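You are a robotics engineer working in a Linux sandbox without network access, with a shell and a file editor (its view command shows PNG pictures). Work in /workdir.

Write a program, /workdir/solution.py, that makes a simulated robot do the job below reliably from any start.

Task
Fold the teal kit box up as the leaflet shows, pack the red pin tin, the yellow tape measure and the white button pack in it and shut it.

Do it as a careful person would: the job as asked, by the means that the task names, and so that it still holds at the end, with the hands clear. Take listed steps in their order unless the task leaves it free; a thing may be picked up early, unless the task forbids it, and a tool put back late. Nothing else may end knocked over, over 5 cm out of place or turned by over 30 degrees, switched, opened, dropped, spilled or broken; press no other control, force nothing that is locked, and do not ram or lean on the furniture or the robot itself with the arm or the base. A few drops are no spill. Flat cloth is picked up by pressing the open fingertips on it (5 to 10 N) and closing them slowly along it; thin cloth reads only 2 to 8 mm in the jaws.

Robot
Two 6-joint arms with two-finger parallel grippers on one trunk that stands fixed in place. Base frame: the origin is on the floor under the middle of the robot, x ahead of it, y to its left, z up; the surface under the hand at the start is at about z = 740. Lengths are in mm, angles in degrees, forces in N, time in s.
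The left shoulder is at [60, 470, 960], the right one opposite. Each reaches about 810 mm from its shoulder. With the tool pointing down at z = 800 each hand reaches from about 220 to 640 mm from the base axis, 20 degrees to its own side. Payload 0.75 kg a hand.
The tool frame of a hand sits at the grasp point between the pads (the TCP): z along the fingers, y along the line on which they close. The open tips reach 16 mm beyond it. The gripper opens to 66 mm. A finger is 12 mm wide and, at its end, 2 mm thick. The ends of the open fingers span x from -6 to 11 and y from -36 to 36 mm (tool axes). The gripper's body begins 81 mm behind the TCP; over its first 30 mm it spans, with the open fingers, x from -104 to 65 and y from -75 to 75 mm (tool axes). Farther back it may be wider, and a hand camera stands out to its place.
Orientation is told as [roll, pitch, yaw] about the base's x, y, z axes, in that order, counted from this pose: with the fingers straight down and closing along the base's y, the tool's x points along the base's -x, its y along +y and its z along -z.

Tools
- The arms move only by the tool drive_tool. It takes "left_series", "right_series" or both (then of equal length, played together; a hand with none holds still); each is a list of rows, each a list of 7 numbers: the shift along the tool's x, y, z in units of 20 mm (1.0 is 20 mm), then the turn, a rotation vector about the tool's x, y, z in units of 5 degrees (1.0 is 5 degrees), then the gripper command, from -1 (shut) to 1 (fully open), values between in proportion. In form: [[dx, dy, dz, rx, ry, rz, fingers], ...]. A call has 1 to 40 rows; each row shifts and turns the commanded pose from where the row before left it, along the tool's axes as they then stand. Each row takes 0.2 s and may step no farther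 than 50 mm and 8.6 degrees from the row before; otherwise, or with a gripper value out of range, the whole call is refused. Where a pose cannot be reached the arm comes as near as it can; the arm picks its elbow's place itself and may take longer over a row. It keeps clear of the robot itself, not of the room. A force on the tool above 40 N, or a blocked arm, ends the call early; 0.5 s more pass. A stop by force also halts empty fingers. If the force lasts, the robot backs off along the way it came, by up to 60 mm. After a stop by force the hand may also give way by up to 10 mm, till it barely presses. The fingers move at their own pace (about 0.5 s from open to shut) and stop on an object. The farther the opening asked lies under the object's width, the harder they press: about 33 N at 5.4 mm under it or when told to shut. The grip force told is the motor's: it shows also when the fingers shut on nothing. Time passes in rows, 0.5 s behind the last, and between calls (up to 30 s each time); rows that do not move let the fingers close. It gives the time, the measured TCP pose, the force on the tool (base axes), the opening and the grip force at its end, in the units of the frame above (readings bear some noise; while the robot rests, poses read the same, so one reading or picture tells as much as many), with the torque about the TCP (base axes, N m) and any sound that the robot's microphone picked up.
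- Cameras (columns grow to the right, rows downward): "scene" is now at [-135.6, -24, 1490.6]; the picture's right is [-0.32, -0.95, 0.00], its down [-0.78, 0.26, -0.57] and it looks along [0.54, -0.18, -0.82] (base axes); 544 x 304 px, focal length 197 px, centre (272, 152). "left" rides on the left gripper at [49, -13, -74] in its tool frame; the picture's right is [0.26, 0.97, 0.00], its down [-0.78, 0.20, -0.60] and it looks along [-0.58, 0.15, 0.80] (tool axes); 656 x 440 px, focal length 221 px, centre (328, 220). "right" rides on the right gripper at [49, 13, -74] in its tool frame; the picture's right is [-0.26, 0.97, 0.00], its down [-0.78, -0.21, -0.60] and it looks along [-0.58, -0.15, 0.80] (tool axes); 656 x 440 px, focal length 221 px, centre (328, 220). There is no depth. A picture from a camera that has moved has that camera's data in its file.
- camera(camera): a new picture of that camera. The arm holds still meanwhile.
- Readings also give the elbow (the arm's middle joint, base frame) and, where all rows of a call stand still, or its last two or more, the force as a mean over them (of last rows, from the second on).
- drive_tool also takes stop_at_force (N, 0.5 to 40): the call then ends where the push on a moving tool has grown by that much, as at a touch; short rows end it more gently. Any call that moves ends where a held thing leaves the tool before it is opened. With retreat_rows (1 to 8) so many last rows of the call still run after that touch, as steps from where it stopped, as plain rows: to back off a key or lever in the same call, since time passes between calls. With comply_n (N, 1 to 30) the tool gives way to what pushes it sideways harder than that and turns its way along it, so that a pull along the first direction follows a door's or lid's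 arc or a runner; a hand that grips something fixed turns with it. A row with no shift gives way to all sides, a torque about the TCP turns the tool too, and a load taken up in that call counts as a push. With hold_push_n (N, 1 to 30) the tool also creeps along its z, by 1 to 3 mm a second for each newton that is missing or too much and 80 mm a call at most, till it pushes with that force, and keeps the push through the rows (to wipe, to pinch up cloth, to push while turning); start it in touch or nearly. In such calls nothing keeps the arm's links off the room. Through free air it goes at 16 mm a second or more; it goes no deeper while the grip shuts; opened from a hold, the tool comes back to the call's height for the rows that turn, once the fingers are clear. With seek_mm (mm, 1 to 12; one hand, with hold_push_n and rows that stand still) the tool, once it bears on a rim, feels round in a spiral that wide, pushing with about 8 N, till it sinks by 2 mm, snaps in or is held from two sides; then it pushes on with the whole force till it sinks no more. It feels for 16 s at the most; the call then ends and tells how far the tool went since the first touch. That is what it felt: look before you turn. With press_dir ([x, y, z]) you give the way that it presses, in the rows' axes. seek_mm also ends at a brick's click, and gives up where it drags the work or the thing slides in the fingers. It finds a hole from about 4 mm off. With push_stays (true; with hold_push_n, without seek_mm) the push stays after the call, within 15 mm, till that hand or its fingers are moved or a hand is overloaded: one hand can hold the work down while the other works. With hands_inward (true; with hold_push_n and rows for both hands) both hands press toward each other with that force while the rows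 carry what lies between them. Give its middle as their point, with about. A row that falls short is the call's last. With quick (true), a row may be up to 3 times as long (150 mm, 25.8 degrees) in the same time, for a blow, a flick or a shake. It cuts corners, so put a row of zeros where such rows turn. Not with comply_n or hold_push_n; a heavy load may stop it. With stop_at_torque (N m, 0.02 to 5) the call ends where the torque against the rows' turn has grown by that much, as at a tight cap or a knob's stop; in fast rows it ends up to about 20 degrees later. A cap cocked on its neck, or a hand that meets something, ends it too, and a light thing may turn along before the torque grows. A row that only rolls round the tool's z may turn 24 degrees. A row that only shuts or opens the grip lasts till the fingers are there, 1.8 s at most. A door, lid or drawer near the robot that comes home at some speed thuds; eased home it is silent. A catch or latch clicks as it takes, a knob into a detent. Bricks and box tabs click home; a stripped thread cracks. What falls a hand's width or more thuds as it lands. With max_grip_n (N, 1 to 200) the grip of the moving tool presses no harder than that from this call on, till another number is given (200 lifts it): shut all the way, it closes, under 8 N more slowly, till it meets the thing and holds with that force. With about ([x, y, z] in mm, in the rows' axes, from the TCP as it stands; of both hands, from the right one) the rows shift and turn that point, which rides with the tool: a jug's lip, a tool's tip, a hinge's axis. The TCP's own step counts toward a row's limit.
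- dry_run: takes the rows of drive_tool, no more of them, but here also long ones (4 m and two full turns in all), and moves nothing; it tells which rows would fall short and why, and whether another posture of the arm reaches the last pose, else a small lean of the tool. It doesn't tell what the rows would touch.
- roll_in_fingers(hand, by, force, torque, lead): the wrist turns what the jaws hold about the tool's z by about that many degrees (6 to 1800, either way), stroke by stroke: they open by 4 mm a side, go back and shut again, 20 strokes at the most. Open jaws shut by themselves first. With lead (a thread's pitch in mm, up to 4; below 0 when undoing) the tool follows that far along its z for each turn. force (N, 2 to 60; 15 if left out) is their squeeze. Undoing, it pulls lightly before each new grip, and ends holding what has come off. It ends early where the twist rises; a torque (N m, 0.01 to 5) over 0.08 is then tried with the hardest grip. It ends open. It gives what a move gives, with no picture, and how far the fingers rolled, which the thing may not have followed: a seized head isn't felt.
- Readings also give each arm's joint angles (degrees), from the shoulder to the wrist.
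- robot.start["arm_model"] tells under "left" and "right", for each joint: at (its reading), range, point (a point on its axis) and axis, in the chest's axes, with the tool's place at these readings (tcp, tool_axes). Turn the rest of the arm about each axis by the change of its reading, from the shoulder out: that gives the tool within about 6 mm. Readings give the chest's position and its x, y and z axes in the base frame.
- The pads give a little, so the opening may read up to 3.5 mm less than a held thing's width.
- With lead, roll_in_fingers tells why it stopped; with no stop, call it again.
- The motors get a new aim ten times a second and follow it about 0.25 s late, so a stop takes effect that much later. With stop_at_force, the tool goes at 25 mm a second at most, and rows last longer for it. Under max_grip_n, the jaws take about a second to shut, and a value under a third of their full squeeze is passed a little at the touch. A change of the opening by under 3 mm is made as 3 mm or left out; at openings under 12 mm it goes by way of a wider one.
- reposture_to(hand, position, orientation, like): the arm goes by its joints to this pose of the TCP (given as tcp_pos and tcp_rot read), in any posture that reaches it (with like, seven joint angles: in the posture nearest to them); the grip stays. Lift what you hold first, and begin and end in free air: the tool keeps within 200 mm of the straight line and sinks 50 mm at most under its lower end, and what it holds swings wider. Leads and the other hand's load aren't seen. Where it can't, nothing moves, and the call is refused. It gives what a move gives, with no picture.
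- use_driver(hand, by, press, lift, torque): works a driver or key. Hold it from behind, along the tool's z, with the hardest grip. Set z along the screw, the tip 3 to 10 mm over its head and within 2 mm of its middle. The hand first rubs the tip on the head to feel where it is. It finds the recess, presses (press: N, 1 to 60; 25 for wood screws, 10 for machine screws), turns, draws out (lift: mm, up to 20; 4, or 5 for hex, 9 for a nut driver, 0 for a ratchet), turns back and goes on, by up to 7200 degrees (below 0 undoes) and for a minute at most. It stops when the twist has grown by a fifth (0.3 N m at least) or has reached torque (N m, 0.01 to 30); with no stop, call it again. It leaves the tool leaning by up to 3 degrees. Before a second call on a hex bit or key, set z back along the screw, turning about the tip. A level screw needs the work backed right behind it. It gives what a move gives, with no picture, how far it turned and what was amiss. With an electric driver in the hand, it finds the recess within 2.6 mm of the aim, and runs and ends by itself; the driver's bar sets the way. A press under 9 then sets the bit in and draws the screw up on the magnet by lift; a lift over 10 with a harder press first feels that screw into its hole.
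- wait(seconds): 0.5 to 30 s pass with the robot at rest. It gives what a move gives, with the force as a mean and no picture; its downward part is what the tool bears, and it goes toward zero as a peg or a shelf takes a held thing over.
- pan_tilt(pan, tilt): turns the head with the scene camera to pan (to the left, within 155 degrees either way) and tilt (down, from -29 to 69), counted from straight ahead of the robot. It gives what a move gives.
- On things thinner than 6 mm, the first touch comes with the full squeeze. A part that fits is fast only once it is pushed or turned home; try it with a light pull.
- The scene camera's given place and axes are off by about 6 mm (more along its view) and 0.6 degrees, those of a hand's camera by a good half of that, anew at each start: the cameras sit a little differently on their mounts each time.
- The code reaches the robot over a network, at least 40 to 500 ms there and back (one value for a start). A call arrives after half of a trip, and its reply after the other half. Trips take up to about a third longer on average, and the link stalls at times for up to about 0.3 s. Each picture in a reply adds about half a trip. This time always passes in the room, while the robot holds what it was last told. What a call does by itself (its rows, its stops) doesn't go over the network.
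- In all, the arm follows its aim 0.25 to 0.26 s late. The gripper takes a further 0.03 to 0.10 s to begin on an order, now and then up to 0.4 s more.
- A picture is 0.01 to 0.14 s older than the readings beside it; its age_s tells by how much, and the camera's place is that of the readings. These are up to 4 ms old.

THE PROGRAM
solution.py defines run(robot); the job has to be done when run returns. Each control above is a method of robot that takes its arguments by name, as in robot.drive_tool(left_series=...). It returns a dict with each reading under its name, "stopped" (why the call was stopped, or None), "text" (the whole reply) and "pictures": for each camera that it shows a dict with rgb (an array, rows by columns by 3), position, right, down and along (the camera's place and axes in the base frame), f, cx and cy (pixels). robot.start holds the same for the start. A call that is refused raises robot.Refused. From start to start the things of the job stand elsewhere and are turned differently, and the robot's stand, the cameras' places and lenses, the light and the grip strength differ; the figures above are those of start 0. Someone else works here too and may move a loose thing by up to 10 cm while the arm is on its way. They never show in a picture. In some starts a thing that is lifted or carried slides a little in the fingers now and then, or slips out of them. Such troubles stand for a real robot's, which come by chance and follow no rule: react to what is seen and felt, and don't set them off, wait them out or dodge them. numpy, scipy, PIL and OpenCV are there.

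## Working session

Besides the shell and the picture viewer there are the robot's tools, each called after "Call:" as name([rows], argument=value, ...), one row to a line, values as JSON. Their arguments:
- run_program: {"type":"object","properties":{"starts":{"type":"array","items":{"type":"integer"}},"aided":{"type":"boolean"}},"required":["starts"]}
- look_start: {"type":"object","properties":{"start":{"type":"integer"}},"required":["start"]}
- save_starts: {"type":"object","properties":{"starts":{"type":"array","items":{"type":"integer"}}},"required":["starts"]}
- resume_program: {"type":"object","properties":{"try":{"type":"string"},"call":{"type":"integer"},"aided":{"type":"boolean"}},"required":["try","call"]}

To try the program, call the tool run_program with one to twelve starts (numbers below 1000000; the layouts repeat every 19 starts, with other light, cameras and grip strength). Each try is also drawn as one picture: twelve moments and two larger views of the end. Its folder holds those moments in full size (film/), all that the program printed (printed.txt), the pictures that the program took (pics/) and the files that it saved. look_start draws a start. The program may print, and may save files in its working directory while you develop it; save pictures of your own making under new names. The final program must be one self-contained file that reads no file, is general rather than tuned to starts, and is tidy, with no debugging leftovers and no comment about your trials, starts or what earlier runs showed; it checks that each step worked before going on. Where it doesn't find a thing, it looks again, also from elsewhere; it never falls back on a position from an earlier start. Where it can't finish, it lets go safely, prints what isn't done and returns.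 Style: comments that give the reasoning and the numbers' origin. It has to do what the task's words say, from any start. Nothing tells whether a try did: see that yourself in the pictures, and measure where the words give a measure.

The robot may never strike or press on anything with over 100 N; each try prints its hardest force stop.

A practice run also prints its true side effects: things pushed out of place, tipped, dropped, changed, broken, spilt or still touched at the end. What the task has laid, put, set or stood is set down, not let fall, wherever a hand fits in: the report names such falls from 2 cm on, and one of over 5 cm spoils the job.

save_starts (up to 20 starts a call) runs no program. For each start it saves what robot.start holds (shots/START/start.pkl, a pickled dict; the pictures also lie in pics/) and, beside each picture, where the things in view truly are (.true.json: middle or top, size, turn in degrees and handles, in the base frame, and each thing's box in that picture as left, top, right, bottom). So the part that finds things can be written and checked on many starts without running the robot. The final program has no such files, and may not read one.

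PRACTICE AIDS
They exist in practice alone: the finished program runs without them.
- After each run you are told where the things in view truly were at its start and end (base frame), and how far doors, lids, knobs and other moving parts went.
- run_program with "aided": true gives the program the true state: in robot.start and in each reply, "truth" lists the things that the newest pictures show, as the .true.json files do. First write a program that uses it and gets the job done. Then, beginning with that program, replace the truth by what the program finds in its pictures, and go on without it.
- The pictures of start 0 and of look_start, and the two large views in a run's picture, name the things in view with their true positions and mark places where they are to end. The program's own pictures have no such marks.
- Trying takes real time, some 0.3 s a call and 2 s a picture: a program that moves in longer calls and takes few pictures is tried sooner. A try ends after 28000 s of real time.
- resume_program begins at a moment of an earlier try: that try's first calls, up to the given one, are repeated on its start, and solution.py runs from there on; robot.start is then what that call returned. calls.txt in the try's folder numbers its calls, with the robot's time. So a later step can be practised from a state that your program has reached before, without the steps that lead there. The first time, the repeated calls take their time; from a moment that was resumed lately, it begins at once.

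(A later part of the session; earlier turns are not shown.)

```bash
cd /workdir/dev; cat d_3stroke.py d_4tray.py
```

```text
# ---------------------------------------------------------------------------------------------
# Folding a flap with one hand. One fingertip pins the card just inside the crease, the other takes
# the flap's edge, and the hand leans over about the first; so the blank is not pushed about.
# ---------------------------------------------------------------------------------------------
# A crease that was bent to an angle springs back to SET_SHARE of what lay beyond SET_FROM degrees.
SET_SHARE, SET_FROM = 0.6, 14.0
# A crease's spring (N mm for each degree and each mm of its length).
CREASE_STIFFNESS = 0.047
# At a greater lean the rail of the fingers would come down on the card.
MOST_LEAN = 50.0


def bend_for(angle):
    return angle / SET_SHARE + SET_FROM


def flap_length(name):
    panel = PANELS[name]
    return np.max((panel.outline - panel.crease[:2]) @ panel.outward[:2])


def opening_for(bend, lean, inset, length):
    """The opening at which the outer finger holds a flap at an angle, by its face or else by its tip."""
    c, s = np.cos(np.radians(lean)), np.sin(np.radians(lean))
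    crease = vec(inset * c - CARD / 2 * s, -inset * s - CARD / 2 * c)
    along = vec(np.cos(np.radians(bend - lean)), np.sin(np.radians(bend - lean)))
    root = crease + CARD / 2 * vec(along[1], -along[0])
    edge = root + length * along
    tip = root + along * min(length, -root[1] / max(along[1], 0.01))
    return max(edge[0] - 0.1 * edge[1], tip[0])


class Stroke:
    """One stroke on a flap, at a place along its crease."""

    def __init__(self, box, name, along, heading):
        panel = PANELS[name]
        self.length, self.set = flap_length(name), max(box[name], 0.0)
        self.stiffness = CREASE_STIFFNESS * np.ptp(panel.outline @ panel.axis[:2])
        self.outward, self.axis = box.R @ panel.outward, box.R @ panel.axis
        self.crease = box.at(*(panel.crease + along * panel.axis)[:2], CARD)
        self.upright = aim(box['yaw'] + heading, 90)
        sin, cos = np.sin(np.radians(self.set)), np.cos(np.radians(self.set))
        # The outer tip has to come down beyond the flap's edge, which is less sure when it is raised.
        span = self.length * cos + 4 + 4 * sin
        # A flap that lies flat is held by friction alone; then the inner tip is safest in the crease.
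        self.flat = self.set < 17
        self.inset = 4 if self.flat else min(FULL_OPENING - span, 42)
        self.opening = min(self.inset + span + 1, FULL_OPENING)
        self.lean = np.interp(self.inset, [26, 42], [MOST_LEAN, 42])
        self.caught = self.length * sin
        self.start = self.pose(-np.degrees(CARD / self.opening), self.opening, 0)

    def pose(self, lean, opening, press, bend=0.0):
        turn = rot(self.axis, lean)
        half = turn @ self.outward * opening / 2
        spring = max(bend - max(self.set, SET_SHARE * (bend - SET_FROM)), 0)
        return Pose(self.crease - self.inset * self.outward + half, turn @ self.upright, opening, -press * Z,
                    np.cross(half, press * Z) + self.axis * self.stiffness * spring)

    def holding(self, lean, bend, press):
        return self.pose(lean, opening_for(bend, lean, self.inset, self.length), press, bend)

    def carried(self, lean):
        """The flap's angle at a lean, while its edge sticks to the finger where it was caught."""
        sine = (self.caught + self.inset * np.sin(np.radians(lean))) / self.length
        return max(self.set, lean + min(np.degrees(np.arcsin(min(sine, 1))), 60))

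    def key_poses(self):
        end = max(self.carried(self.lean), 140 * (self.set > 33))
        return [self.pose(-3 * self.flat, self.opening, 20), self.holding(self.lean, self.carried(self.lean), 16),
                self.holding(self.lean, end, 14)]


# Where along its crease a flap may be taken, and the headings of the hand that close across it.
GRIPS = {'far': ((0, 55, -55), (-90,)), 'near': ((0, 55, -55), (-90,)), 'far wing': ((-205, -240), (-90,)),
         'near wing': ((205, 240), (-90,)), 'tuck': ((0, 40, -40), (0,)), 'inner': ((0, 50, -50), (0,))}


class Folder(Placer):
    def best_stroke(self, box, name):
        points = raised(box, [other for other, panel in PANELS.items() if name in (other, panel.parent)])
        best = (-np.inf, None)
        for along in GRIPS[name][0]:
            stroke, margin = Stroke(box, name, along, GRIPS[name][1][0]), np.inf
            for pose in stroke.key_poses():
                margin = min(margin, self.margin('left', pose, points))
                if margin < max(best[0], -30):
                    break
            if margin > best[0]:
                best = (margin, stroke)
            if margin > 6:
                break
        return best

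    def stroke(self, name, bend):
        body, h = self.body, 'left'
        self.make_room(lambda box: self.best_stroke(box, name)[0])
        self.park('right')
        margin, st = self.best_stroke(self.box, name)
        log('STROKE', name, 'from', round(self.box[name]), 'inset', round(st.inset), 'room', round(margin))
        self.go(h, st.start.shifted((st.caught + 15) * Z), within=1.2)
        if st.caught > 10:
            body.fly(h, st.start.shifted(10 * Z), step=10, within=1.5)
        leans, lean, reached, folding = np.linspace(0, st.lean, 11), st.lean, st.carried(st.lean), []
        if st.flat:
            body.move(h, st.start, st.pose(-3, st.opening, 20), step=3)
            path = [st.holding(-2.5, st.set, 20)] * 6 + [st.holding(l, st.carried(l), 20 - l / 8) for l in leans]
            body.play({h: [p.but(opening=30) for p in path]}, max_grip_n=10); probe(body, h, st, name, f'lift {reached:.0f}')
        else:
            body.move(h, st.start, st.pose(0, st.opening, 16), step=3)
            path = [st.holding(l, st.carried(l), 16 - l / 25) for l in leans]
            body.move(h, *[p.but(opening=p.opening + 1) for p in path], step=12, max_grip_n=18); probe(body, h, st, name, f'lean {reached:.0f} w={path[-1].opening:.1f}')
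            if st.set > 33:
                folding = [st.holding(lean, b, 14) for b in np.arange(bend, reached, -6)[::-1]]
                body.play({h: body.path(h, folding, 10) + folding[-1:] * 12}); probe(body, h, st, name, f'fold {bend:.0f} w={folding[-1].opening:.1f}')
                st.set = SET_SHARE * (bend - SET_FROM)
        w = st.holding(lean, reached, 0).opening
        back = [st.pose(lean, w, 5)] if folding else []
        body.move(h, *back, st.pose(lean - 22, min(66, w + 6), 6), st.pose(lean - 32, min(66, w + 14), 0), st.pose(8, st.opening, 0).shifted(8 * Z), step=10)
        body.fly(h, st.pose(5, 66, 0).shifted(80 * Z))
        self.observe(h)

    def fold(self, name, want, bend):
        for _ in range(8):
            before = self.box[name]
            if before > want:
                return
            self.stroke(name, bend)


# ---------------------------------------------------------------------------------------------
# The ears and the front wall: one hand holds the floor down while the other folds.
# ---------------------------------------------------------------------------------------------
HOLDING_PRESS = 17.0
EARS = ('far back ear', 'near back ear', 'far front ear', 'near front ear')


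def crease_moment(name, now, bend):
    """What it takes (N mm) to bend a crease that rests at one angle to another."""
    panel = PANELS[name]
    return CREASE_STIFFNESS * np.ptp(panel.outline @ panel.axis[:2]) * max(bend - max(now, SET_SHARE * (bend - SET_FROM)), 0)


def ear_poses(box, name, tilt, angles):
    """The open hand straddles an ear and turns with it, and the outer finger pushes it in. It pushes
    low down and far out: a push at the rim would fold the side, on which the ear hangs, instead."""
    panel, lever, poses = PANELS[name], 47.0, []
    s, t = np.sign(panel.outline[0])
    for angle in angles:
        bent = box.but({name: angle})
        outside = -bent.frame(name)[1][:, 2]
        # Beyond a quarter turn the other finger would meet the side.
        R = rot(box.R[:, 0], -t * tilt) @ aim(box['yaw'] - 90 * t + s * t * np.clip(angle, 0, 95), 90)
        finger = R[:, 1] * np.sign(R[:, 1] @ outside)
        corner = bent.at(s * 107, t * (EAR_CREASE + lever), 0, name)
        tip = corner + R[:, 0] * 4.7 * np.clip(4 * R[:, 0] @ outside, -1, 1)
        poses.append(Pose(tip - finger * 24, R, 48, -outside * crease_moment(name, box[name], angle) / lever))
    return poses


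def front_poses(box, u, tilt, steps):
    """The right hand's upper finger takes the inner wall up, over and down. Its lower finger comes
    to lie against the front wall on the way, so that the two end by pinching the double wall."""
    V, start, poses = box.R[:, 1], box['inner'], []
    for step in steps:
        def at(*values):
            return np.interp(step, np.arange(7), values)
        front = at(box['front'], max(box['front'], 30), 60, 90, 90, 90, 90)
        top = max(box['top'], at(0, 14, 22, 35, 60, 80, 90))
        inner = max(start, at(start, start + 14, start + 22, 52, 60, 72, 90))
        bent, elevation = box.but(dict(front=front, top=top, inner=inner)), at(56, 56, 56, 56, 74, 88, 90)
        R = rot(V, tilt) @ aim(box['yaw'] + 90, elevation, -90)
        across = R[:, 1] * np.sign(R[:, 1] @ V)
        # The rim rides 12 mm up the finger's back, which is 23 degrees steeper than the hand, till the wall is steeper still.
        slope = np.radians(max(elevation + 23, front + top + inner))
        tip = bent.at(u, INNER_END, 0, 'inner') - 12 * (np.sin(slope) * Z - np.cos(slope) * V) - at(2, 2, 2, 1, 0, 0, 0) * across
        local = box.local(tip)
        opening = min((local[2] - 5) / max(across[2], 0.01), 56) if step < 3 else (local[1] + HALF_DEPTH + CARD / 2) / (across @ V)
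        push = at(2, 3, 4, 4, 4, 3, 0) * V - at(0, -1, 2, 6, 6, 4, 2) * Z
        poses.append(Pose(tip - across * max(opening, 0) / 2, R, max(opening, 0), push))
    return poses


class Tray(Folder):
    def best_hold(self, hand, box, spots, points, others):
        """How a hand can press on the floor, clear of some points and of the other hand's poses."""
        best = (-np.inf, None)
        for u, v in spots:
            for elevation, spin in ((70, 0), (58, 0), (80, 0), (66, 90), (66, -90), (48, 0)):
                point = box.at(u, v, CARD)
                pose = touching(point, aim(facing(hand, point), elevation, spin), 0, -HOLDING_PRESS * Z)
                margin = self.margin(hand, pose, points)
                if margin > best[0]:
                    margin = min(margin, *(hands_gap(pose, other) for other in others))
                if margin > best[0]:
                    best = (margin, pose)
                if margin > 8:
                    return best
        return best

    def hold(self, hand, pose):
        free = pose.but(push=0 * Z)
        self.go(hand, free.shifted(12 * Z), within=2)
        self.body.move(hand, free, pose, step=4)

    def let_go(self, hand):
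        arm = self.arms[hand]
        free = arm.pose.but(opening=arm.goal.opening)
        self.body.move(hand, free.but(push=arm.goal.push / 2), free, free.shifted(20 * Z), step=6)

    def best_ear(self, box, name):
        """Margin, the pushing hand and its tilt, and the holding hand and its pose."""
        u, v = np.sign(PANELS[name].outline[0])
        pusher, holder = HANDS if v > 0 else HANDS[::-1]
        points, best = raised(box, [name, PANELS[name].parent]), (-np.inf,)
        for tilt in (12, 24):
            poses = ear_poses(box, name, tilt, (min(box[name], 60) - 15, 45, 95, 150))
            margin = min(self.margin(pusher, pose, points) for pose in poses)
            if margin > max(best[0], -10):
                spots = [(-u * across, -v * along) for along in (30, 52, 5) for across in (20, 50, -15)]
                room, hold = self.best_hold(holder, box, spots, raised(box), poses)
                if min(margin, room) > best[0]:
                    best = (min(margin, room), pusher, tilt, holder, hold)
            if best[0] > 8:
                break
        return best

    def push_ear(self, name, bend):
        self.make_room(lambda box: self.best_ear(box, name)[0])
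        margin, pusher, tilt, holder, hold = self.best_ear(self.box, name)
        log('EAR', name, 'from', round(self.box[name]), 'margin', round(margin), 'hold', self.box.local(hold.p), 'el', round(np.degrees(np.arcsin(-hold.R[2, 2]))), 'tilt', tilt)
        now = self.box[name]
        poses = ear_poses(self.box, name, tilt, np.linspace(now - 15, bend, 24))
        self.park(holder) if hands_gap(self.arms[holder].goal, poses[0].shifted(60 * Z)) < 10 else None
        self.go(pusher, poses[0].shifted(55 * Z))
        self.hold(holder, hold)
        self.body.fly(pusher, poses[0], step=10, within=2)
        self.body.move(pusher, *poses[:8], step=12); say(self.body, pusher, 'third', self.box)
        self.body.move(pusher, *poses[8:16], step=12); say(self.body, pusher, 'mid', self.box)
        self.body.move(pusher, *poses[16:], poses[-1], step=6); say(self.body, pusher, 'end', self.box)
        back = ear_poses(self.box.but({name: SET_SHARE * (bend - SET_FROM)}), name, tilt, np.linspace(bend, 65, 8))
        self.body.move(pusher, *back, back[-1].shifted(60 * Z), step=10)
        self.let_go(holder)
        self.observe(pusher, holder)

    def best_front(self, box):
        points, best = raised(box, ['front', 'top', 'inner']), (-np.inf,)
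        for tilt in (0, -10, -20):
            poses = front_poses(box, 0, tilt, (0, 2, 3, 4, 5, 6))
            margin = min(self.margin('right', pose, points[points[:, 2] > TABLE + 60]) for pose in poses)
            if margin > best[0]:
                spots = [(u, v) for v in (20, 40, 55, 100) for u in (0, 40, -40)]
                room, hold = self.best_hold('left', box, spots, points, poses)
                if min(margin, room) > best[0]:
                    best = (min(margin, room), tilt, hold)
            if best[0] > 8:
                break
        return best

    def roll_front(self):
        self.make_room(lambda box: self.best_front(box)[0])
        margin, tilt, hold = self.best_front(self.box)
        log('FRONT margin', round(margin), 'tilt', tilt, 'hold', self.box.local(hold.p))
        body, poses = self.body, front_poses(self.box, 0, tilt, np.linspace(0, 6, 37))
        first = poses[0].but(push=0 * Z).shifted(-12 * self.box.R[:, 1])
        self.go('right', first.shifted(30 * Z))
        self.hold('left', hold)
        body.fly('right', first, step=10, within=2); body.look('scene'); body.look('left')
        body.heard = ''
        for i in range(0, 36, 3):
            body.move('right', *poses[i:i + 4], step=6, max_grip_n=30); say(body, 'right', f'{i / 6 + .5} w={poses[i + 3].opening:.0f}', self.box)
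            if i % 6 == 3: body.look('left')
        body.play({'right': [poses[-1].but(opening=0)] * 5}, max_grip_n=200); say(body, 'right', 'pinch', self.box); body.look('left')
        loose = self.arms['right'].pose.but(opening=30)
        body.move('right', loose, loose, loose.shifted(70 * Z), step=8)
        self.let_go('left')
        self.observe('right', 'left')
```

```bash
cd /workdir/dev; cat devtools.py lib1.py r.py e1.py off.py t5.py build.sh lg mont.py util.py
```

```text
# ------------------------------- development only -------------------------------
import pickle, glob, time
np.set_printoptions(suppress=True, precision=1, linewidth=200)
LOG = open('log.txt', 'w')
def log(*a): print(*a, file=LOG, flush=True)
SHORT = {'left side': 'near', 'right side': 'far', 'left front ear': 'near front ear', 'right front ear': 'far front ear', 'left back ear': 'near back ear',
         'right back ear': 'far back ear', 'front wall': 'front', 'wall top': 'top', 'inner wall': 'inner', 'back wall': 'back', 'lid': 'lid', 'left lid wing': 'near wing', 'right lid wing': 'far wing'}
class Spy:
    def __init__(s, robot, n=0):
        s.robot = robot; s.start = robot.start; s.Refused = robot.Refused; s.n = n; s.truth = robot.start.get('truth'); s.rec = []; s.last = robot.start; s.bad = 0
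    def __getattr__(s, name):
        def call(**kw):
            r = getattr(s.robot, name)(**kw); s.n += 1; s.truth = r.get('truth', s.truth)
            if 'left_tcp_pos' in r: s.last = r
            s.rec.append((s.n, name, {k: v for k, v in r.items() if k not in ('pictures', 'text')}))
            extra = [l for l in r['text'].split('\n') if not l.startswith(('t:', 'left_', 'right_', 'chest', 'left joints', 'right joints', 'head', 'taken', 'stops so far'))]
            if extra: log('   !', s.n, str(extra)[:200]); s.bad = s.bad + 1 if 'out of reach' in str(extra) else 0
            if s.bad > 2: raise RuntimeError('out of reach')
            return r
        return call
    def state(s):
        out = {}
        for t in s.truth or []:
            if t['name'] == 'teal kit box': out.update(x=t['centre'][0], y=t['centre'][1], yaw=t['yaw'], z=t['centre'][2], tilt=t['tilt'])
            elif 'now' in t: out[SHORT.get(t['name'][13:], 'tuck' if 'tuck' in t['name'] or 'flap' in t['name'] else t['name'])] = t['now']
        return out
    def brief(s):
        st = s.state(); ab = lambda k: ''.join(w[0] for w in k.split()).upper() if ' ' in k else k
        return ' '.join(f'{ab(k)}={v:g}' for k, v in sorted(st.items(), key=lambda kv: (kv[0] not in ('x', 'y', 'yaw'), kv[0])) if k in ('x', 'y', 'yaw') or (abs(v) > .5 if k != 'z' else v > 742))
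DATA = []
def say(body, hand, tag='', box=None):
    a = body.arms[hand]; DATA.append((hand, a.q, joint_angles(hand, *a.command), a.force, np.array(body.reply[hand + '_wrist_torque']))); pickle.dump(DATA, open('data.pkl', 'wb'))
    a = body.arms[hand]; R = np.eye(3) if box is None else box.R
    log(body.robot.n, hand[0], tag, 'tip', a.pose.p if box is None else box.local(a.pose.p), 'err', (a.pose.p - a.goal.p) @ R, 'F', a.force @ R, 'o', a.opening, 'g', body.reply[hand + '_gripper_force'], '|', body.robot.brief())
import sys, types
def _mod():
    m = types.ModuleType('solmod'); sys.modules['solmod'] = m
    for k, v in list(globals().items()):
        if isinstance(v, type) and v.__module__ in (__name__, 'solmod'): v.__module__ = 'solmod'; setattr(m, k, v)
    for k in ('Folder', 'Tray', 'Packer', 'Lid'):
        if not hasattr(m, k): setattr(m, k, Room)
def checkpoint(name, obj, body):
    _mod(); r, rep = body.robot, body.reply; body.robot = None; body.reply = {k: v for k, v in rep.items() if k != 'pictures'}
    pickle.dump((r.n, obj), open(f'ck_{name}.pkl', 'wb')); body.robot = r; body.reply = rep; log('CHECKPOINT', name, 'call', r.n)
def restore(run, name):
    _mod(); n, obj = pickle.load(open(glob.glob(f'/workdir/runs/{run}*/ck_{name}.pkl')[0], 'rb'))
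    for o in (obj if isinstance(obj, tuple) else (obj.body,)):
        if isinstance(o, Body):
            for a in o.arms.values(): a.goal = Pose(**vars(a.goal))
    return n, obj
def truebox(body):
    body.look('scene'); st = body.robot.state(); return Box({k: v for k, v in st.items() if k not in ('z', 'tilt')})
def probe(body, h, st, name, tag):
    a = body.arms[h]; s = body.robot.state(); now = Box({k: v for k, v in s.items() if k not in ('z', 'tilt')}); p = a.pose
    c = now.at(*PANELS[name].crease[:2], CARD); inner, outer = p.finger(-st.outward) - c, p.finger(st.outward) - c
    log(' ', body.robot.n, tag, 'lean', round(np.degrees(np.arcsin(abs(p.R[2, 1])))), 'in', vec(inner @ st.outward, inner[2]), 'o', a.opening, 'th', s.get(name), 'g', body.reply[h + '_gripper_force'], 'F', a.force, 'xy', s['x'], s['y'], s['yaw'])
def true_observe(self, *hands):
    st = {}
    for h in (*hands, 'scene'):
        self.body.look(h); st.update(self.body.robot.state())
        for t in self.body.robot.truth:
            if t['name'] == 'box leaflet': self.leaflet = Leaflet(vec(*t['centre']) - rot(Z, t['yaw'] + 90) @ X * 96, t['yaw'] + 90)
            if t['name'] == 'notions board': self.board = Board(t['centre'], t['yaw'])
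    self.box = self.box.but({k: v for k, v in st.items() if k not in ('z', 'tilt')}); log('   ->', self.body.robot.n, self.body.robot.brief())
Room.observe = true_observe
def job_from(robot, run, name):
    n, obj = restore(run, name)
    if isinstance(obj, tuple):
        job = Job(obj[0]); job.box = obj[1]; job.leaflet = Leaflet((536, 147), -2); job.board = Board((372, -203), -121)
    else:
        job = Job(obj.body); vars(job).update(vars(obj))
    job.body.robot = Spy(robot, n); return job
def save(job, name): checkpoint(name, job, job.body)
Job = Tray
def run(robot):
    job = job_from(robot, '021', 'sides'); job.observe()
    job.fold('inner', 18, 0); save(job, 'inner')
    for name in EARS:
        for bend in (150, 165):
            if job.box[name] < 70: job.push_ear(name, bend)
        if job.box[name] < 50: return
    save(job, 'ears')
    job.roll_front(); save(job, 'front')
def survey(body):
    start = body.robot.start
    views = [View(n, p) if n == 'scene' else View(n, p, body.arms[n].q, body.arms[n].opening) for n, p in start['pictures'].items()]
    _, box = search_blank(sum(card_map(v, v.given) * (1 if v.name == 'scene' else .3) for v in views), np.arange(-60, 61, 3))
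    park = {h: Pose((300, 380 * SIDE[h], 980), aim(0, 90), 66) for h in HANDS}
    body.fly('right', park['right'])
    views = []
    for hand in HANDS:
        s = SIDE[hand]; x = box['x']; y = box['y'] + (60 if s > 0 else -30)
        for dx, dy, z, R in [(-20, 90, 900, aim(-90 * s, 90, 15 * s)), (-20, 20, 850, aim(-80 * s, 60, 90 * s)), (-40, 20, 870, aim(0, 105)), (10, 20, 850, aim(-60 * s, 55, -100 * s)), (-10, 60, 850, aim(-90 * s, 80))]:
            pose = Pose((max(x + dx, 290), y + dy * s, z), R, 66)
            if body.arms[hand].joints(pose, 4) is None: log('skip', hand, dx, dy); continue
            body.fly(hand, pose); say(body, hand); views.append(body.look(hand))
        body.fly(hand, park[hand])
    views.append(body.look('scene'))
    cals, body.scene_error, box, res = calibrate(views, box)
    for h in HANDS: body.arms[h].cal = cals[h]; body.arms[h].goal = body.arms[h].pose; log(cals[h].values)
    log(box['x'], box['y'], box['yaw'], [(len(r), np.median(abs(r)).round(2).item()) for r in res])
    return box
def run(robot):
    body = Body(Spy(robot)); box = survey(body)
    checkpoint('survey', (body, box), body)
    for h, P, R in (('left', (330, 480, 740), aim(0, 90)), ('right', (260, -50, 743), aim(70, 55))):
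        a = body.arms[h]; P = vec(*P); pose = Pose(P + 15 * Z, R, 0)
        body.fly(h, pose.shifted(60 * Z), pose, within=1); say(body, h)
        for z in (8, 4, 2, 1, 0, -1, -2): body.fly(h, pose.but(p=P + z * Z)) if z > 1 else body.move(h, pose.but(p=P + z * Z)); say(body, h)
        if h == 'left':
            pose = pose.but(p=P, push=(0, 0, -15)); body.move(h, pose); say(body, h)
            for d in (3 * Y, 6 * Y, 0 * Y, -3 * Y, -6 * Y, 0 * Y, 4 * X, 8 * X, -4 * X, -8 * X):
                body.move(h, pose.but(push=pose.push + d / 3)); say(body, h, d); log('   dq', (joint_angles(h, *a.command) - a.q - a.lag[:, 0]).round(2).tolist(), a.give(a.q, a.goal.push).round(2).tolist())
        body.move(h, Pose(P + 60 * Z, R, 0)); log(a.lag.T.round(2).tolist())
# offline harness: the built solution's definitions, with a stub robot
import os
os.makedirs('/tmp/off', exist_ok=True); os.chdir('/tmp/off')
exec(open('/workdir/solution.py').read())
class Stub: start = {}; Refused = Exception
exec(open('/workdir/dev/off.py').read())
job = job_from(Stub, '021', 'sides')
base = dict(far=79, near=81, inner=24)
for x, y, yaw in [(360, 40, 0), (360, 80, 0), (360, 120, 0), (330, 80, 0), (400, 60, 0), (360, 80, -10), (360, 80, 10)]:
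    st = dict(base, x=x, y=y, yaw=yaw); out = []
    t0 = time.time()
    out.append(round(job.best_stroke(Box(dict(st, inner=0)), 'inner')[0]))
    for name in EARS:
        r = job.best_ear(Box(st), name); out.append((round(max(r[0], -99)), *((r[2], Box(st).local(r[4].p)[:2].round().tolist()) if len(r) > 1 else ()))); st[name] = 80
    r = job.best_front(Box(st)); print(x, y, yaw, out, 'front', round(r[0]), r[1], Box(st).local(r[2].p)[:2].round(), round(time.time() - t0, 2))
box = Box(dict(st, x=360, y=80, yaw=0)); pts = raised(box, ['front', 'top', 'inner'])
for u0 in (0, 25, -25):
  poses = front_poses(box, u0, 0, (0, 2, 3, 4, 5, 6)); print('u0', u0, [round(job.margin('right', p, pts[pts[:, 2] > TABLE + 60])) for p in poses], [round(hand_gap(p, pts)) for p in poses])
  for spot in [(0, 20), (0, 40), (45, 0), (-45, 0), (45, 25), (-45, 25)]:
    res = []
    for head in (-45, -90):
      for el, spin in ((70, 0), (58, 0), (66, 90), (66, -90), (55, 90), (55, -90)):
        p = touching(box.at(*spot, CARD), aim(head, el, spin), 0, -17 * Z); res.append((round(job.margin('left', p, pts)), round(min(hands_gap(p, o) for o in poses))))
    print('  ', spot, res)
#!/bin/bash
cd /workdir/dev; cat a_core.py b_vision.py c_motion.py $(ls d_*.py 2>/dev/null) devtools.py "$@" > ../solution.py; python3 -m py_compile ../solution.py
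#!/bin/bash
d=$(ls -d /workdir/runs/${1:-}* | tail -1); echo $d; sed 's/  */ /g; s/\[ /[/g; s/ \]/]/g' $d/log.txt | cut -c1-${2:-260}; tail -c 1500 $d/printed.txt
import cv2, numpy as np, sys, glob
def mont(ims, out, cols=3, w=656, labels=None):
    L=[]
    for i,im in enumerate(ims):
        h=int(round(w*440/656)); c=np.zeros((h,w,3),np.uint8); s=min(w/im.shape[1],h/im.shape[0])
        r=cv2.resize(im,None,fx=s,fy=s,interpolation=cv2.INTER_AREA if s<1 else cv2.INTER_CUBIC)[:h,:w]; c[:r.shape[0],:r.shape[1]]=r
        if labels: cv2.putText(c,str(labels[i]),(4,16),0,0.55,(0,0,0),3); cv2.putText(c,str(labels[i]),(4,16),0,0.55,(0,255,255),1)
        L.append(c)
    while len(L)%cols: L.append(np.zeros_like(L[0]))
    cv2.imwrite(out,np.vstack([np.hstack(L[i:i+cols]) for i in range(0,len(L),cols)]))
def bright(im,g=0.6): return (255*(im/255.)**g).astype(np.uint8)
if __name__=='__main__':
    run=sorted(glob.glob(f'/workdir/runs/{sys.argv[1]}*'))[0]
    fs=sorted(glob.glob(run+'/pics/*.png'))[3:]
    sl=eval('np.s_['+sys.argv[2]+']') if len(sys.argv)>2 else np.s_[:]
    fs=fs[sl] if isinstance(sl,slice) else [fs[i] for i in np.atleast_1d(sl)]
    cols=int(sys.argv[3]) if len(sys.argv)>3 else 3; w=int(sys.argv[4]) if len(sys.argv)>4 else 544
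    ims=[cv2.imread(f) for f in fs]
    ims=[bright(im if 'scene' in f else cv2.rotate(im,cv2.ROTATE_180),0.75) for im,f in zip(ims,fs)]
    mont(ims,'/workdir/v/m.png',cols,w,[f.split('/')[-1][:-4] for f in fs]); print(len(fs))
import pickle, glob, sys, time
import numpy as np
exec(open('/workdir/dev/a_core.py').read()); exec(open('/workdir/dev/b_vision.py').read())
from mont import mont, bright
np.set_printoptions(suppress=True,precision=1,linewidth=200)
def load(run,name='log.pkl'): return pickle.load(open(glob.glob(f'/workdir/runs/{run}*/{name}')[0],'rb'))
def mkview(name,pic,r):
    if name=='scene': return View(name,pic)
    return View(name,pic,joint_angles(name,*read_pose(r,name)),r[name+'_opening'])
def draw(view,camera,box,s=1.5,m=None):
    im=cv2.resize(bright(view.rgb[...,::-1].astype('u1'),.75),None,fx=s,fy=s,interpolation=cv2.INTER_CUBIC)
    o=Outline(view,camera,box)
    for a,r in zip(o.at,o.against_room): cv2.circle(im,tuple(np.round((a+.5)*s-.5).astype(int)),1,(0,0,255) if r else (0,255,255),-1)
    return im if view.name=='scene' else cv2.rotate(im,cv2.ROTATE_180)
TP=np.load('/workdir/dev/trueposes.npy')
```

```bash
cd /workdir/dev; cat b_vision.py
```

```text
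# ---------------------------------------------------------------------------------------------
# Seeing. The box is found by fitting the edges of its model to the pictures.
# ---------------------------------------------------------------------------------------------
class View:
    """One picture, with the joint readings of the hand that took it (None for the scene camera)."""

    def __init__(self, name, picture, q=None, opening=None):
        self.name, self.q, self.opening = name, q, opening
        self.f, self.centre = picture['f'], vec(picture['cx'], picture['cy']) - 0.5
        self.given = (np.array(picture['position'], float),
                      np.array([picture['right'], picture['down'], picture['along']], float).T)
        self.rgb = np.asarray(picture['rgb'], np.float32)
        self.height, self.width = self.rgb.shape[:2]
        smooth = cv2.GaussianBlur(self.rgb, (0, 0), 1.0)
        # Teal lacks red. The ratio tells card from table in any light; the difference places an edge.
        self.excess = self.rgb[..., 1:].mean(2) - self.rgb[..., 0]
        self.bright = self.rgb.max(2)
        self.teal = (smooth[..., 1:].mean(2) + 12) / (smooth[..., 0] + 12) > 1.32
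        self.dark = (smooth.max(2) < 72) & ~self.teal

    def project(self, camera, points):
        local = (points - camera[0]) @ camera[1]
        return self.f * local[..., :2] / np.maximum(local[..., 2:], 1.0) + self.centre

    def depth(self, camera, points):
        return (points - camera[0]) @ camera[1][:, 2]

    def on_plane(self, camera, pixels, z):
        rays = np.concatenate([(pixels - self.centre) / self.f, np.ones_like(pixels[..., :1])], -1) @ camera[1].T
        return camera[0] + rays * (z - camera[0][2]) / np.minimum(rays[..., 2:], -1e-3)

    def sample(self, image, pixels, outside=0.0):
        return map_coordinates(np.asarray(image, np.float32), [pixels[..., 1], pixels[..., 0]], order=1, cval=outside)

    def from_above(self, camera, image, z):
        """The image as a map of the plane at height z, on the cells of GRID; 0 where it isn't seen."""
        points = np.dstack([GRID, np.full(GRID.shape[:2], z)])
        return self.sample(image, self.project(camera, points)) * (self.depth(camera, points) > 20)

    def normals(self, camera, points, along, outward):
        """Where points of an edge show, and the picture's direction across the edge to its outer side."""
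        at = self.project(camera, points)
        tangent = self.project(camera, points + along) - at
        normal = tangent[:, ::-1] * [1, -1] / np.maximum(np.linalg.norm(tangent, axis=1, keepdims=True), 1e-6)
        side = np.sum((self.project(camera, points + outward) - at) * normal, axis=1, keepdims=True)
        return at, normal * np.where(side < 0, -1, 1)

    def steps(self, image, at, normal, reach, allowed):
        """Looks across an edge, within reach pixels, for the steepest fall of the image that
        allowed(pixels inside, pixels outside) admits. Gives its size and its place."""
        offsets = np.arange(-reach - 1.5, reach + 1.6, 0.5)
        line = at[:, None] + normal[:, None] * offsets[:, None]
        step = normal[:, None]
        fall = np.nan_to_num(self.sample(image, line - step, np.nan) - self.sample(image, line + step, np.nan))
        score = fall * allowed(line - 2.5 * step, line + 2.5 * step) * (1 - 0.4 * (offsets / (reach + 1.5)) ** 2)
        best = score[:, 3:-3].argmax(1)[:, None] + 3
        near = best + np.arange(-3, 4)
        weight = np.take_along_axis(fall, near, 1)
        weight = np.maximum(weight - 0.4 * weight[:, 3:4], 0) + 1e-9
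        shift = (weight * offsets[near]).sum(1) / weight.sum(1)
        return np.take_along_axis(score, best, 1)[:, 0], at + normal * shift[:, None]


CELL = 4.0
GRID = np.dstack(np.meshgrid(np.arange(-60, 900, CELL), np.arange(-640, 720, CELL), indexing='ij'))


def edge_samples(panel, spacing=4.0):
    """Points along a panel's outline, with the outward direction there, in the blank's frame."""
    points, outward = [], []
    for a, b in zip(panel.outline, np.roll(panel.outline, -1, 0)):
        length = np.linalg.norm(b - a)
        count = max(1, int((length - 4) / spacing))
        points += [[*(a + (b - a) * t), CARD / 2] for t in (2 + (np.arange(count) + 0.5) * (length - 4) / count) / length]
        outward += [[(b - a)[1] / length, (a - b)[0] / length, 0]] * count
    return np.array(points), np.array(outward)


EDGES = {name: edge_samples(panel) for name, panel in PANELS.items()}


def first_hit(box, origin, targets):
    """How far along the ray to each target (as a share of its length) the first panel is met."""
    nearest = np.full(len(targets), np.inf)
    for name, panel in PANELS.items():
        p, R = box.frame(name)
        start, rays = (origin - p) @ R, (targets - origin) @ R
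        sides = np.roll(panel.outline, -1, 0) - panel.outline
        inward = sides[:, ::-1] * [-1, 1]
        for height in (0, CARD):
            share = (height - start[2]) / np.where(np.abs(rays[:, 2]) < 1e-9, 1e-9, rays[:, 2])
            met = start[:2] + rays[:, :2] * share[:, None]
            inside = np.all(met @ inward.T >= np.sum(panel.outline * inward, axis=1), axis=1) & (share > 0)
            nearest = np.where(inside, np.minimum(nearest, share), nearest)
    return nearest


class Outline:
    """The edge points of a box's model that a camera should see, and where they should show."""

    def __init__(self, view, camera, box):
        names, flat, points, along, outward = [], [], [], [], []
        for name, (samples, out) in EDGES.items():
            p, R = box.frame(name)
            eye = (camera[0] - p) @ R - samples
            # Where the cut rim faces the camera the outline is the far face's edge, else the near one's.
            shown = samples + Z * (CARD / 2 * np.sign(eye[:, 2:]) * -np.sign(np.sum(eye * out, 1, keepdims=True)))
            names += [name] * len(samples)
            flat.append(shown)
            points.append(p + shown @ R.T)
            along.append(np.cross(Z, out) @ R.T)
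            outward.append((out + (shown - samples)) @ R.T)
        names, flat, points, along, outward = np.array(names), *map(np.vstack, (flat, points, along, outward))
        at, normal = view.normals(camera, points, along, outward)
        depth = view.depth(camera, points)
        keep = (depth > 25) & np.all((at > 3) & (at < [view.width - 4, view.height - 4]), axis=1)
        # A ray just outside the edge shows what lies behind it: nothing of the box, or a farther panel.
        beside = np.c_[(at + 2.5 * normal - view.centre) / view.f, np.ones(len(at))] * depth[:, None]
        behind = np.full(len(at), -np.inf)
        behind[keep] = (first_hit(box, camera[0], camera[0] + beside[keep] @ camera[1].T) - 1) * depth[keep]
        keep &= behind > 10
        self.names, self.flat, self.at, self.normal = names[keep], flat[keep], at[keep], normal[keep]
        self.against_room = np.isinf(behind[keep])


class Matches:
    """Edge points of the box's model, paired with the places where a picture shows them."""

    def __init__(self, view, camera, box, reach):
        outline = Outline(view, camera, box)

        def card_to_room(inside, outside):
            # A dark neighbour may be a finger in front of the card, so such edges are left out.
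            return view.sample(view.teal, inside) * (1 - view.sample(view.teal | view.dark, outside, 1))

        size, found = view.steps(view.excess, outline.at, outline.normal, reach, card_to_room)
        keep = (size > 10) & outline.against_room
        self.view, self.found, self.normal = view, found[keep], outline.normal[keep]
        self.names, self.flat = outline.names[keep], outline.flat[keep]
        self.groups = [(name, self.names == name) for name in set(self.names)]

    def misses(self, camera, box):
        points = np.zeros_like(self.flat)
        for name, rows in self.groups:
            p, R = box.frame(name)
            points[rows] = p + self.flat[rows] @ R.T
        return np.sum((self.view.project(camera, points) - self.found) * self.normal, axis=1)


def robust_fit(misses, spread, start, scale):
    """Least squares in which the pixel misses count less beyond scale, while each unknown is drawn
    to zero as its spread says. Gives the unknowns and their standard errors."""
    x = start.copy()
    for _ in range(4):
        miss = misses(x)
        slopes = np.column_stack([(misses(x + 0.01 * step) - miss) / 0.01 for step in np.eye(len(x))])
        # Neighbouring edge points err together, so each counts as if it were good to 1.5 px only.
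        weight = 1 / (1 + (miss / scale) ** 2) / max(1.5, scale) ** 2
        normal = (slopes.T * weight) @ slopes + np.diag(spread ** -2.0)
        step = np.linalg.solve(normal, (slopes.T * weight) @ miss + x / spread ** 2)
        x -= step
        if np.abs(step).max() < 0.02:
            break
    return x, np.sqrt(np.diag(np.linalg.inv(normal)))


def moved(camera, x):
    return camera[0] + x[:3], turn_by(x[3:6]) @ camera[1]


def search_blank(maps, yaws):
    """Slides the flat blank over a map that is positive on card and negative on bare table."""
    size, best = 181, (-np.inf, None)
    for yaw in yaws:
        box = Box(dict(x=0, y=0, yaw=yaw))
        shape = np.zeros((size, size), np.float32)
        for panel in PANELS.values():
            corners = np.array([box.at(u, v)[1::-1] for u, v in panel.outline]) / CELL + size // 2
            cv2.fillPoly(shape, [np.round(corners).astype(np.int32)], 1)
        shape -= (cv2.dilate(shape, np.ones((9, 9))) - shape) * 1.5
        score = cv2.filter2D(maps.astype(np.float32), -1, shape, borderType=cv2.BORDER_CONSTANT)
        cell = np.unravel_index(score.argmax(), score.shape)
        if score[cell] > best[0]:
            best = (score[cell], Box(dict(x=GRID[cell][0], y=GRID[cell][1], yaw=yaw)))
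    return best


def card_map(view, camera):
    return view.from_above(camera, view.teal * 1.0 - (~view.teal & ~view.dark), TABLE + CARD)


def finger_edges(opening):
    """Points on the outlines of both fingers near their ends (tool frame, measured on the gripper)."""
    lines = [((9.0, 0.1, 16.5), (-0.4, 0.0, 16.5), 0.2, 0.8, 6), ((-0.4, 0.0, 16.5), (-19.0, 5.1, -35), 0.04, 0.9, 16),
             ((9.0, 2.26, 17.2), (14.57, 13.72, -10), 0.06, 0.9, 14)]
    points, along, outward = [], [], []
    for s in (1, -1):
        for a, b, first, last, count in lines:
            a, b = [(vec(*end) + Y * opening / 2) * [1, s, 1] for end in (a, b)]
            on = a + (b - a) * np.linspace(first, last, count)[:, None]
            points.append(on)
            along.append(np.tile(unit(b - a), (count, 1)))
            outward.append((on - vec(0, s * (opening / 2 + 3), 0)) / 20)
    return map(np.vstack, (points, along, outward))


def find_mount(views):
    """How a hand's camera sits on its mount, from where the open fingers show in its pictures."""
    hand = views[0].name
    points, along, outward = finger_edges(views[0].opening)

    def mount(shift):
        return Calibration(hand, np.r_[np.zeros(9), shift, np.zeros(3)]).mount()

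    # The fingers stand still in the picture while the room moves, so the brightest of all views is clean.
    light = np.log(np.max([view.bright for view in views], axis=0) + 30)
    view = views[0]
    _, normal = view.normals(mount(np.zeros(3)), points, along, outward)
    span = np.arange(-8, 8.1, 1.0)
    shifts = np.stack(np.meshgrid(span, span, span), -1).reshape(-1, 1, 3)
    at = view.project(mount(np.zeros(3)), points - shifts)
    contrast = np.clip(view.sample(light, at + 2 * normal) - view.sample(light, at - 2 * normal), 0, 0.6)
    shift = shifts[contrast.sum(1).argmax(), 0]
    for reach in (3, 2):
        size, found = view.steps(-np.exp(light), view.project(mount(shift), points), normal, reach, lambda *_: 1)
        good = size > 15
        shift, _ = robust_fit(lambda x: 4 * np.sum(((view.project(mount(x), points) - found) * normal)[good], 1),
                              np.full(3, 3.0), shift, 2.0)
    return shift


def place_camera(view, camera, box):
    """Where a camera truly is, as the flat blank shows it, starting from a rough place."""
    _, seen = search_blank(card_map(view, camera), box['yaw'] + np.arange(-10, 10.1, 2.5))
    turn = box.R @ seen.R.T
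    start = np.r_[box.origin + turn @ (camera[0] - seen.origin) - camera[0], turn_of(turn)]
    best = None
    for x in (start, np.zeros(6)):
        for reach in (16, 12, 8, 5, 3, 2):
            matches = Matches(view, moved(camera, x), box, reach)
            x, _ = robust_fit(lambda x: matches.misses(moved(camera, x), box), np.r_[[12.0] * 3, [3.5] * 3], x, reach / 3)
        count = np.sum(np.abs(matches.misses(moved(camera, x), box)) < 0.7)
        if best is None or count > best[0]:
            best = (count, matches)
    return best


def calibrate(views, box):
    """Finds both arms' calibrations and the flat blank's place from pictures of the blank."""
    mounts = {hand: find_mount([view for view in views if view.name == hand]) for hand in HANDS}
    base = {hand: np.r_[np.zeros(9), mounts[hand], np.zeros(3)] for hand in HANDS}
    spread = Calibration.SPREAD.copy()
    spread[9:12] = 0.35

    def unpack(x):
        cals = {hand: Calibration(hand, base[hand] + x[15 * i:15 * i + 15]) for i, hand in enumerate(HANDS)}
        cameras = [cals[view.name].camera(view.q) if view.name in cals else moved(view.given, x[30:36])
                   for view in views]
        return cals, cameras, box.but({key: box[key] + d for key, d in zip(('x', 'y', 'yaw'), x[36:])})

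    def misses(x):
        _, cameras, placed = unpack(x)
        return np.concatenate([m.misses(camera, placed) for m, camera in zip(matches, cameras)])

    spread = np.r_[spread, spread, [5.0] * 3, [0.5] * 3, 30, 30, 10]
    x = np.zeros(39)
    matches = [place_camera(view, camera, box)[1] for view, camera in zip(views, unpack(x)[1])]
    for scale in (20, 8, 3):
        x, _ = robust_fit(misses, spread, x, scale)
    for reach in (5, 3, 2):
        _, cameras, placed = unpack(x)
        matches = [Matches(view, camera, placed, reach) for view, camera in zip(views, cameras)]
        x, _ = robust_fit(misses, spread, x, reach / 3)
    cals, cameras, placed = unpack(x)
    return cals, x[30:36], placed, [m.misses(camera, placed) for m, camera in zip(matches, cameras)]
```

```bash
cd /workdir; ls runs; ls runs/022_start16 runs/022_start16/pics | head -80; ls v; cat runs/022_start16/printed.txt | tail -30
```

```text
002_start1
003_start8
004_start3
005_start6
006_start3
007_start16
008_start16
009_start16
010_start16
011_start16
012_start16
013_start16
014_start16
015_start16
016_start16
017_start16
018_start16
019_start16
020_start16
021_start16
022_start16
runs/022_start16:
calls.txt
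ck_ears.pkl
ck_front.pkl
ck_inner.pkl
data.pkl
film
film.png
log.txt
pics
printed.txt
solution.py

runs/022_start16/pics:
486_scene.json
486_scene.png
487_scene.json
487_scene.png
498_scene.json
498_scene.png
509_left.json
509_left.png
510_scene.json
510_scene.png
520_left.json
520_left.png
521_scene.json
521_scene.png
536_left.json
536_left.png
537_right.json
537_right.png
538_scene.json
538_scene.png
548_left.json
548_left.png
549_right.json
549_right.png
550_scene.json
550_scene.png
560_scene.json
560_scene.png
569_left.json
569_left.png
570_right.json
570_right.png
571_scene.json
571_scene.png
580_left.json
580_left.png
581_right.json
581_right.png
582_scene.json
582_scene.png
591_scene.json
591_scene.png
600_right.json
600_right.png
601_left.json
601_left.png
602_scene.json
602_scene.png
611_right.json
611_right.png
612_left.json
612_left.png
613_scene.json
613_scene.png
622_scene.json
622_scene.png
631_right.json
631_right.png
632_left.json
632_left.png
633_scene.json
633_scene.png
642_right.json
642_right.png
643_left.json
643_left.png
leaf.png
lefts.png
m.png
m1.png
scenes0.png
scenes1.png
```

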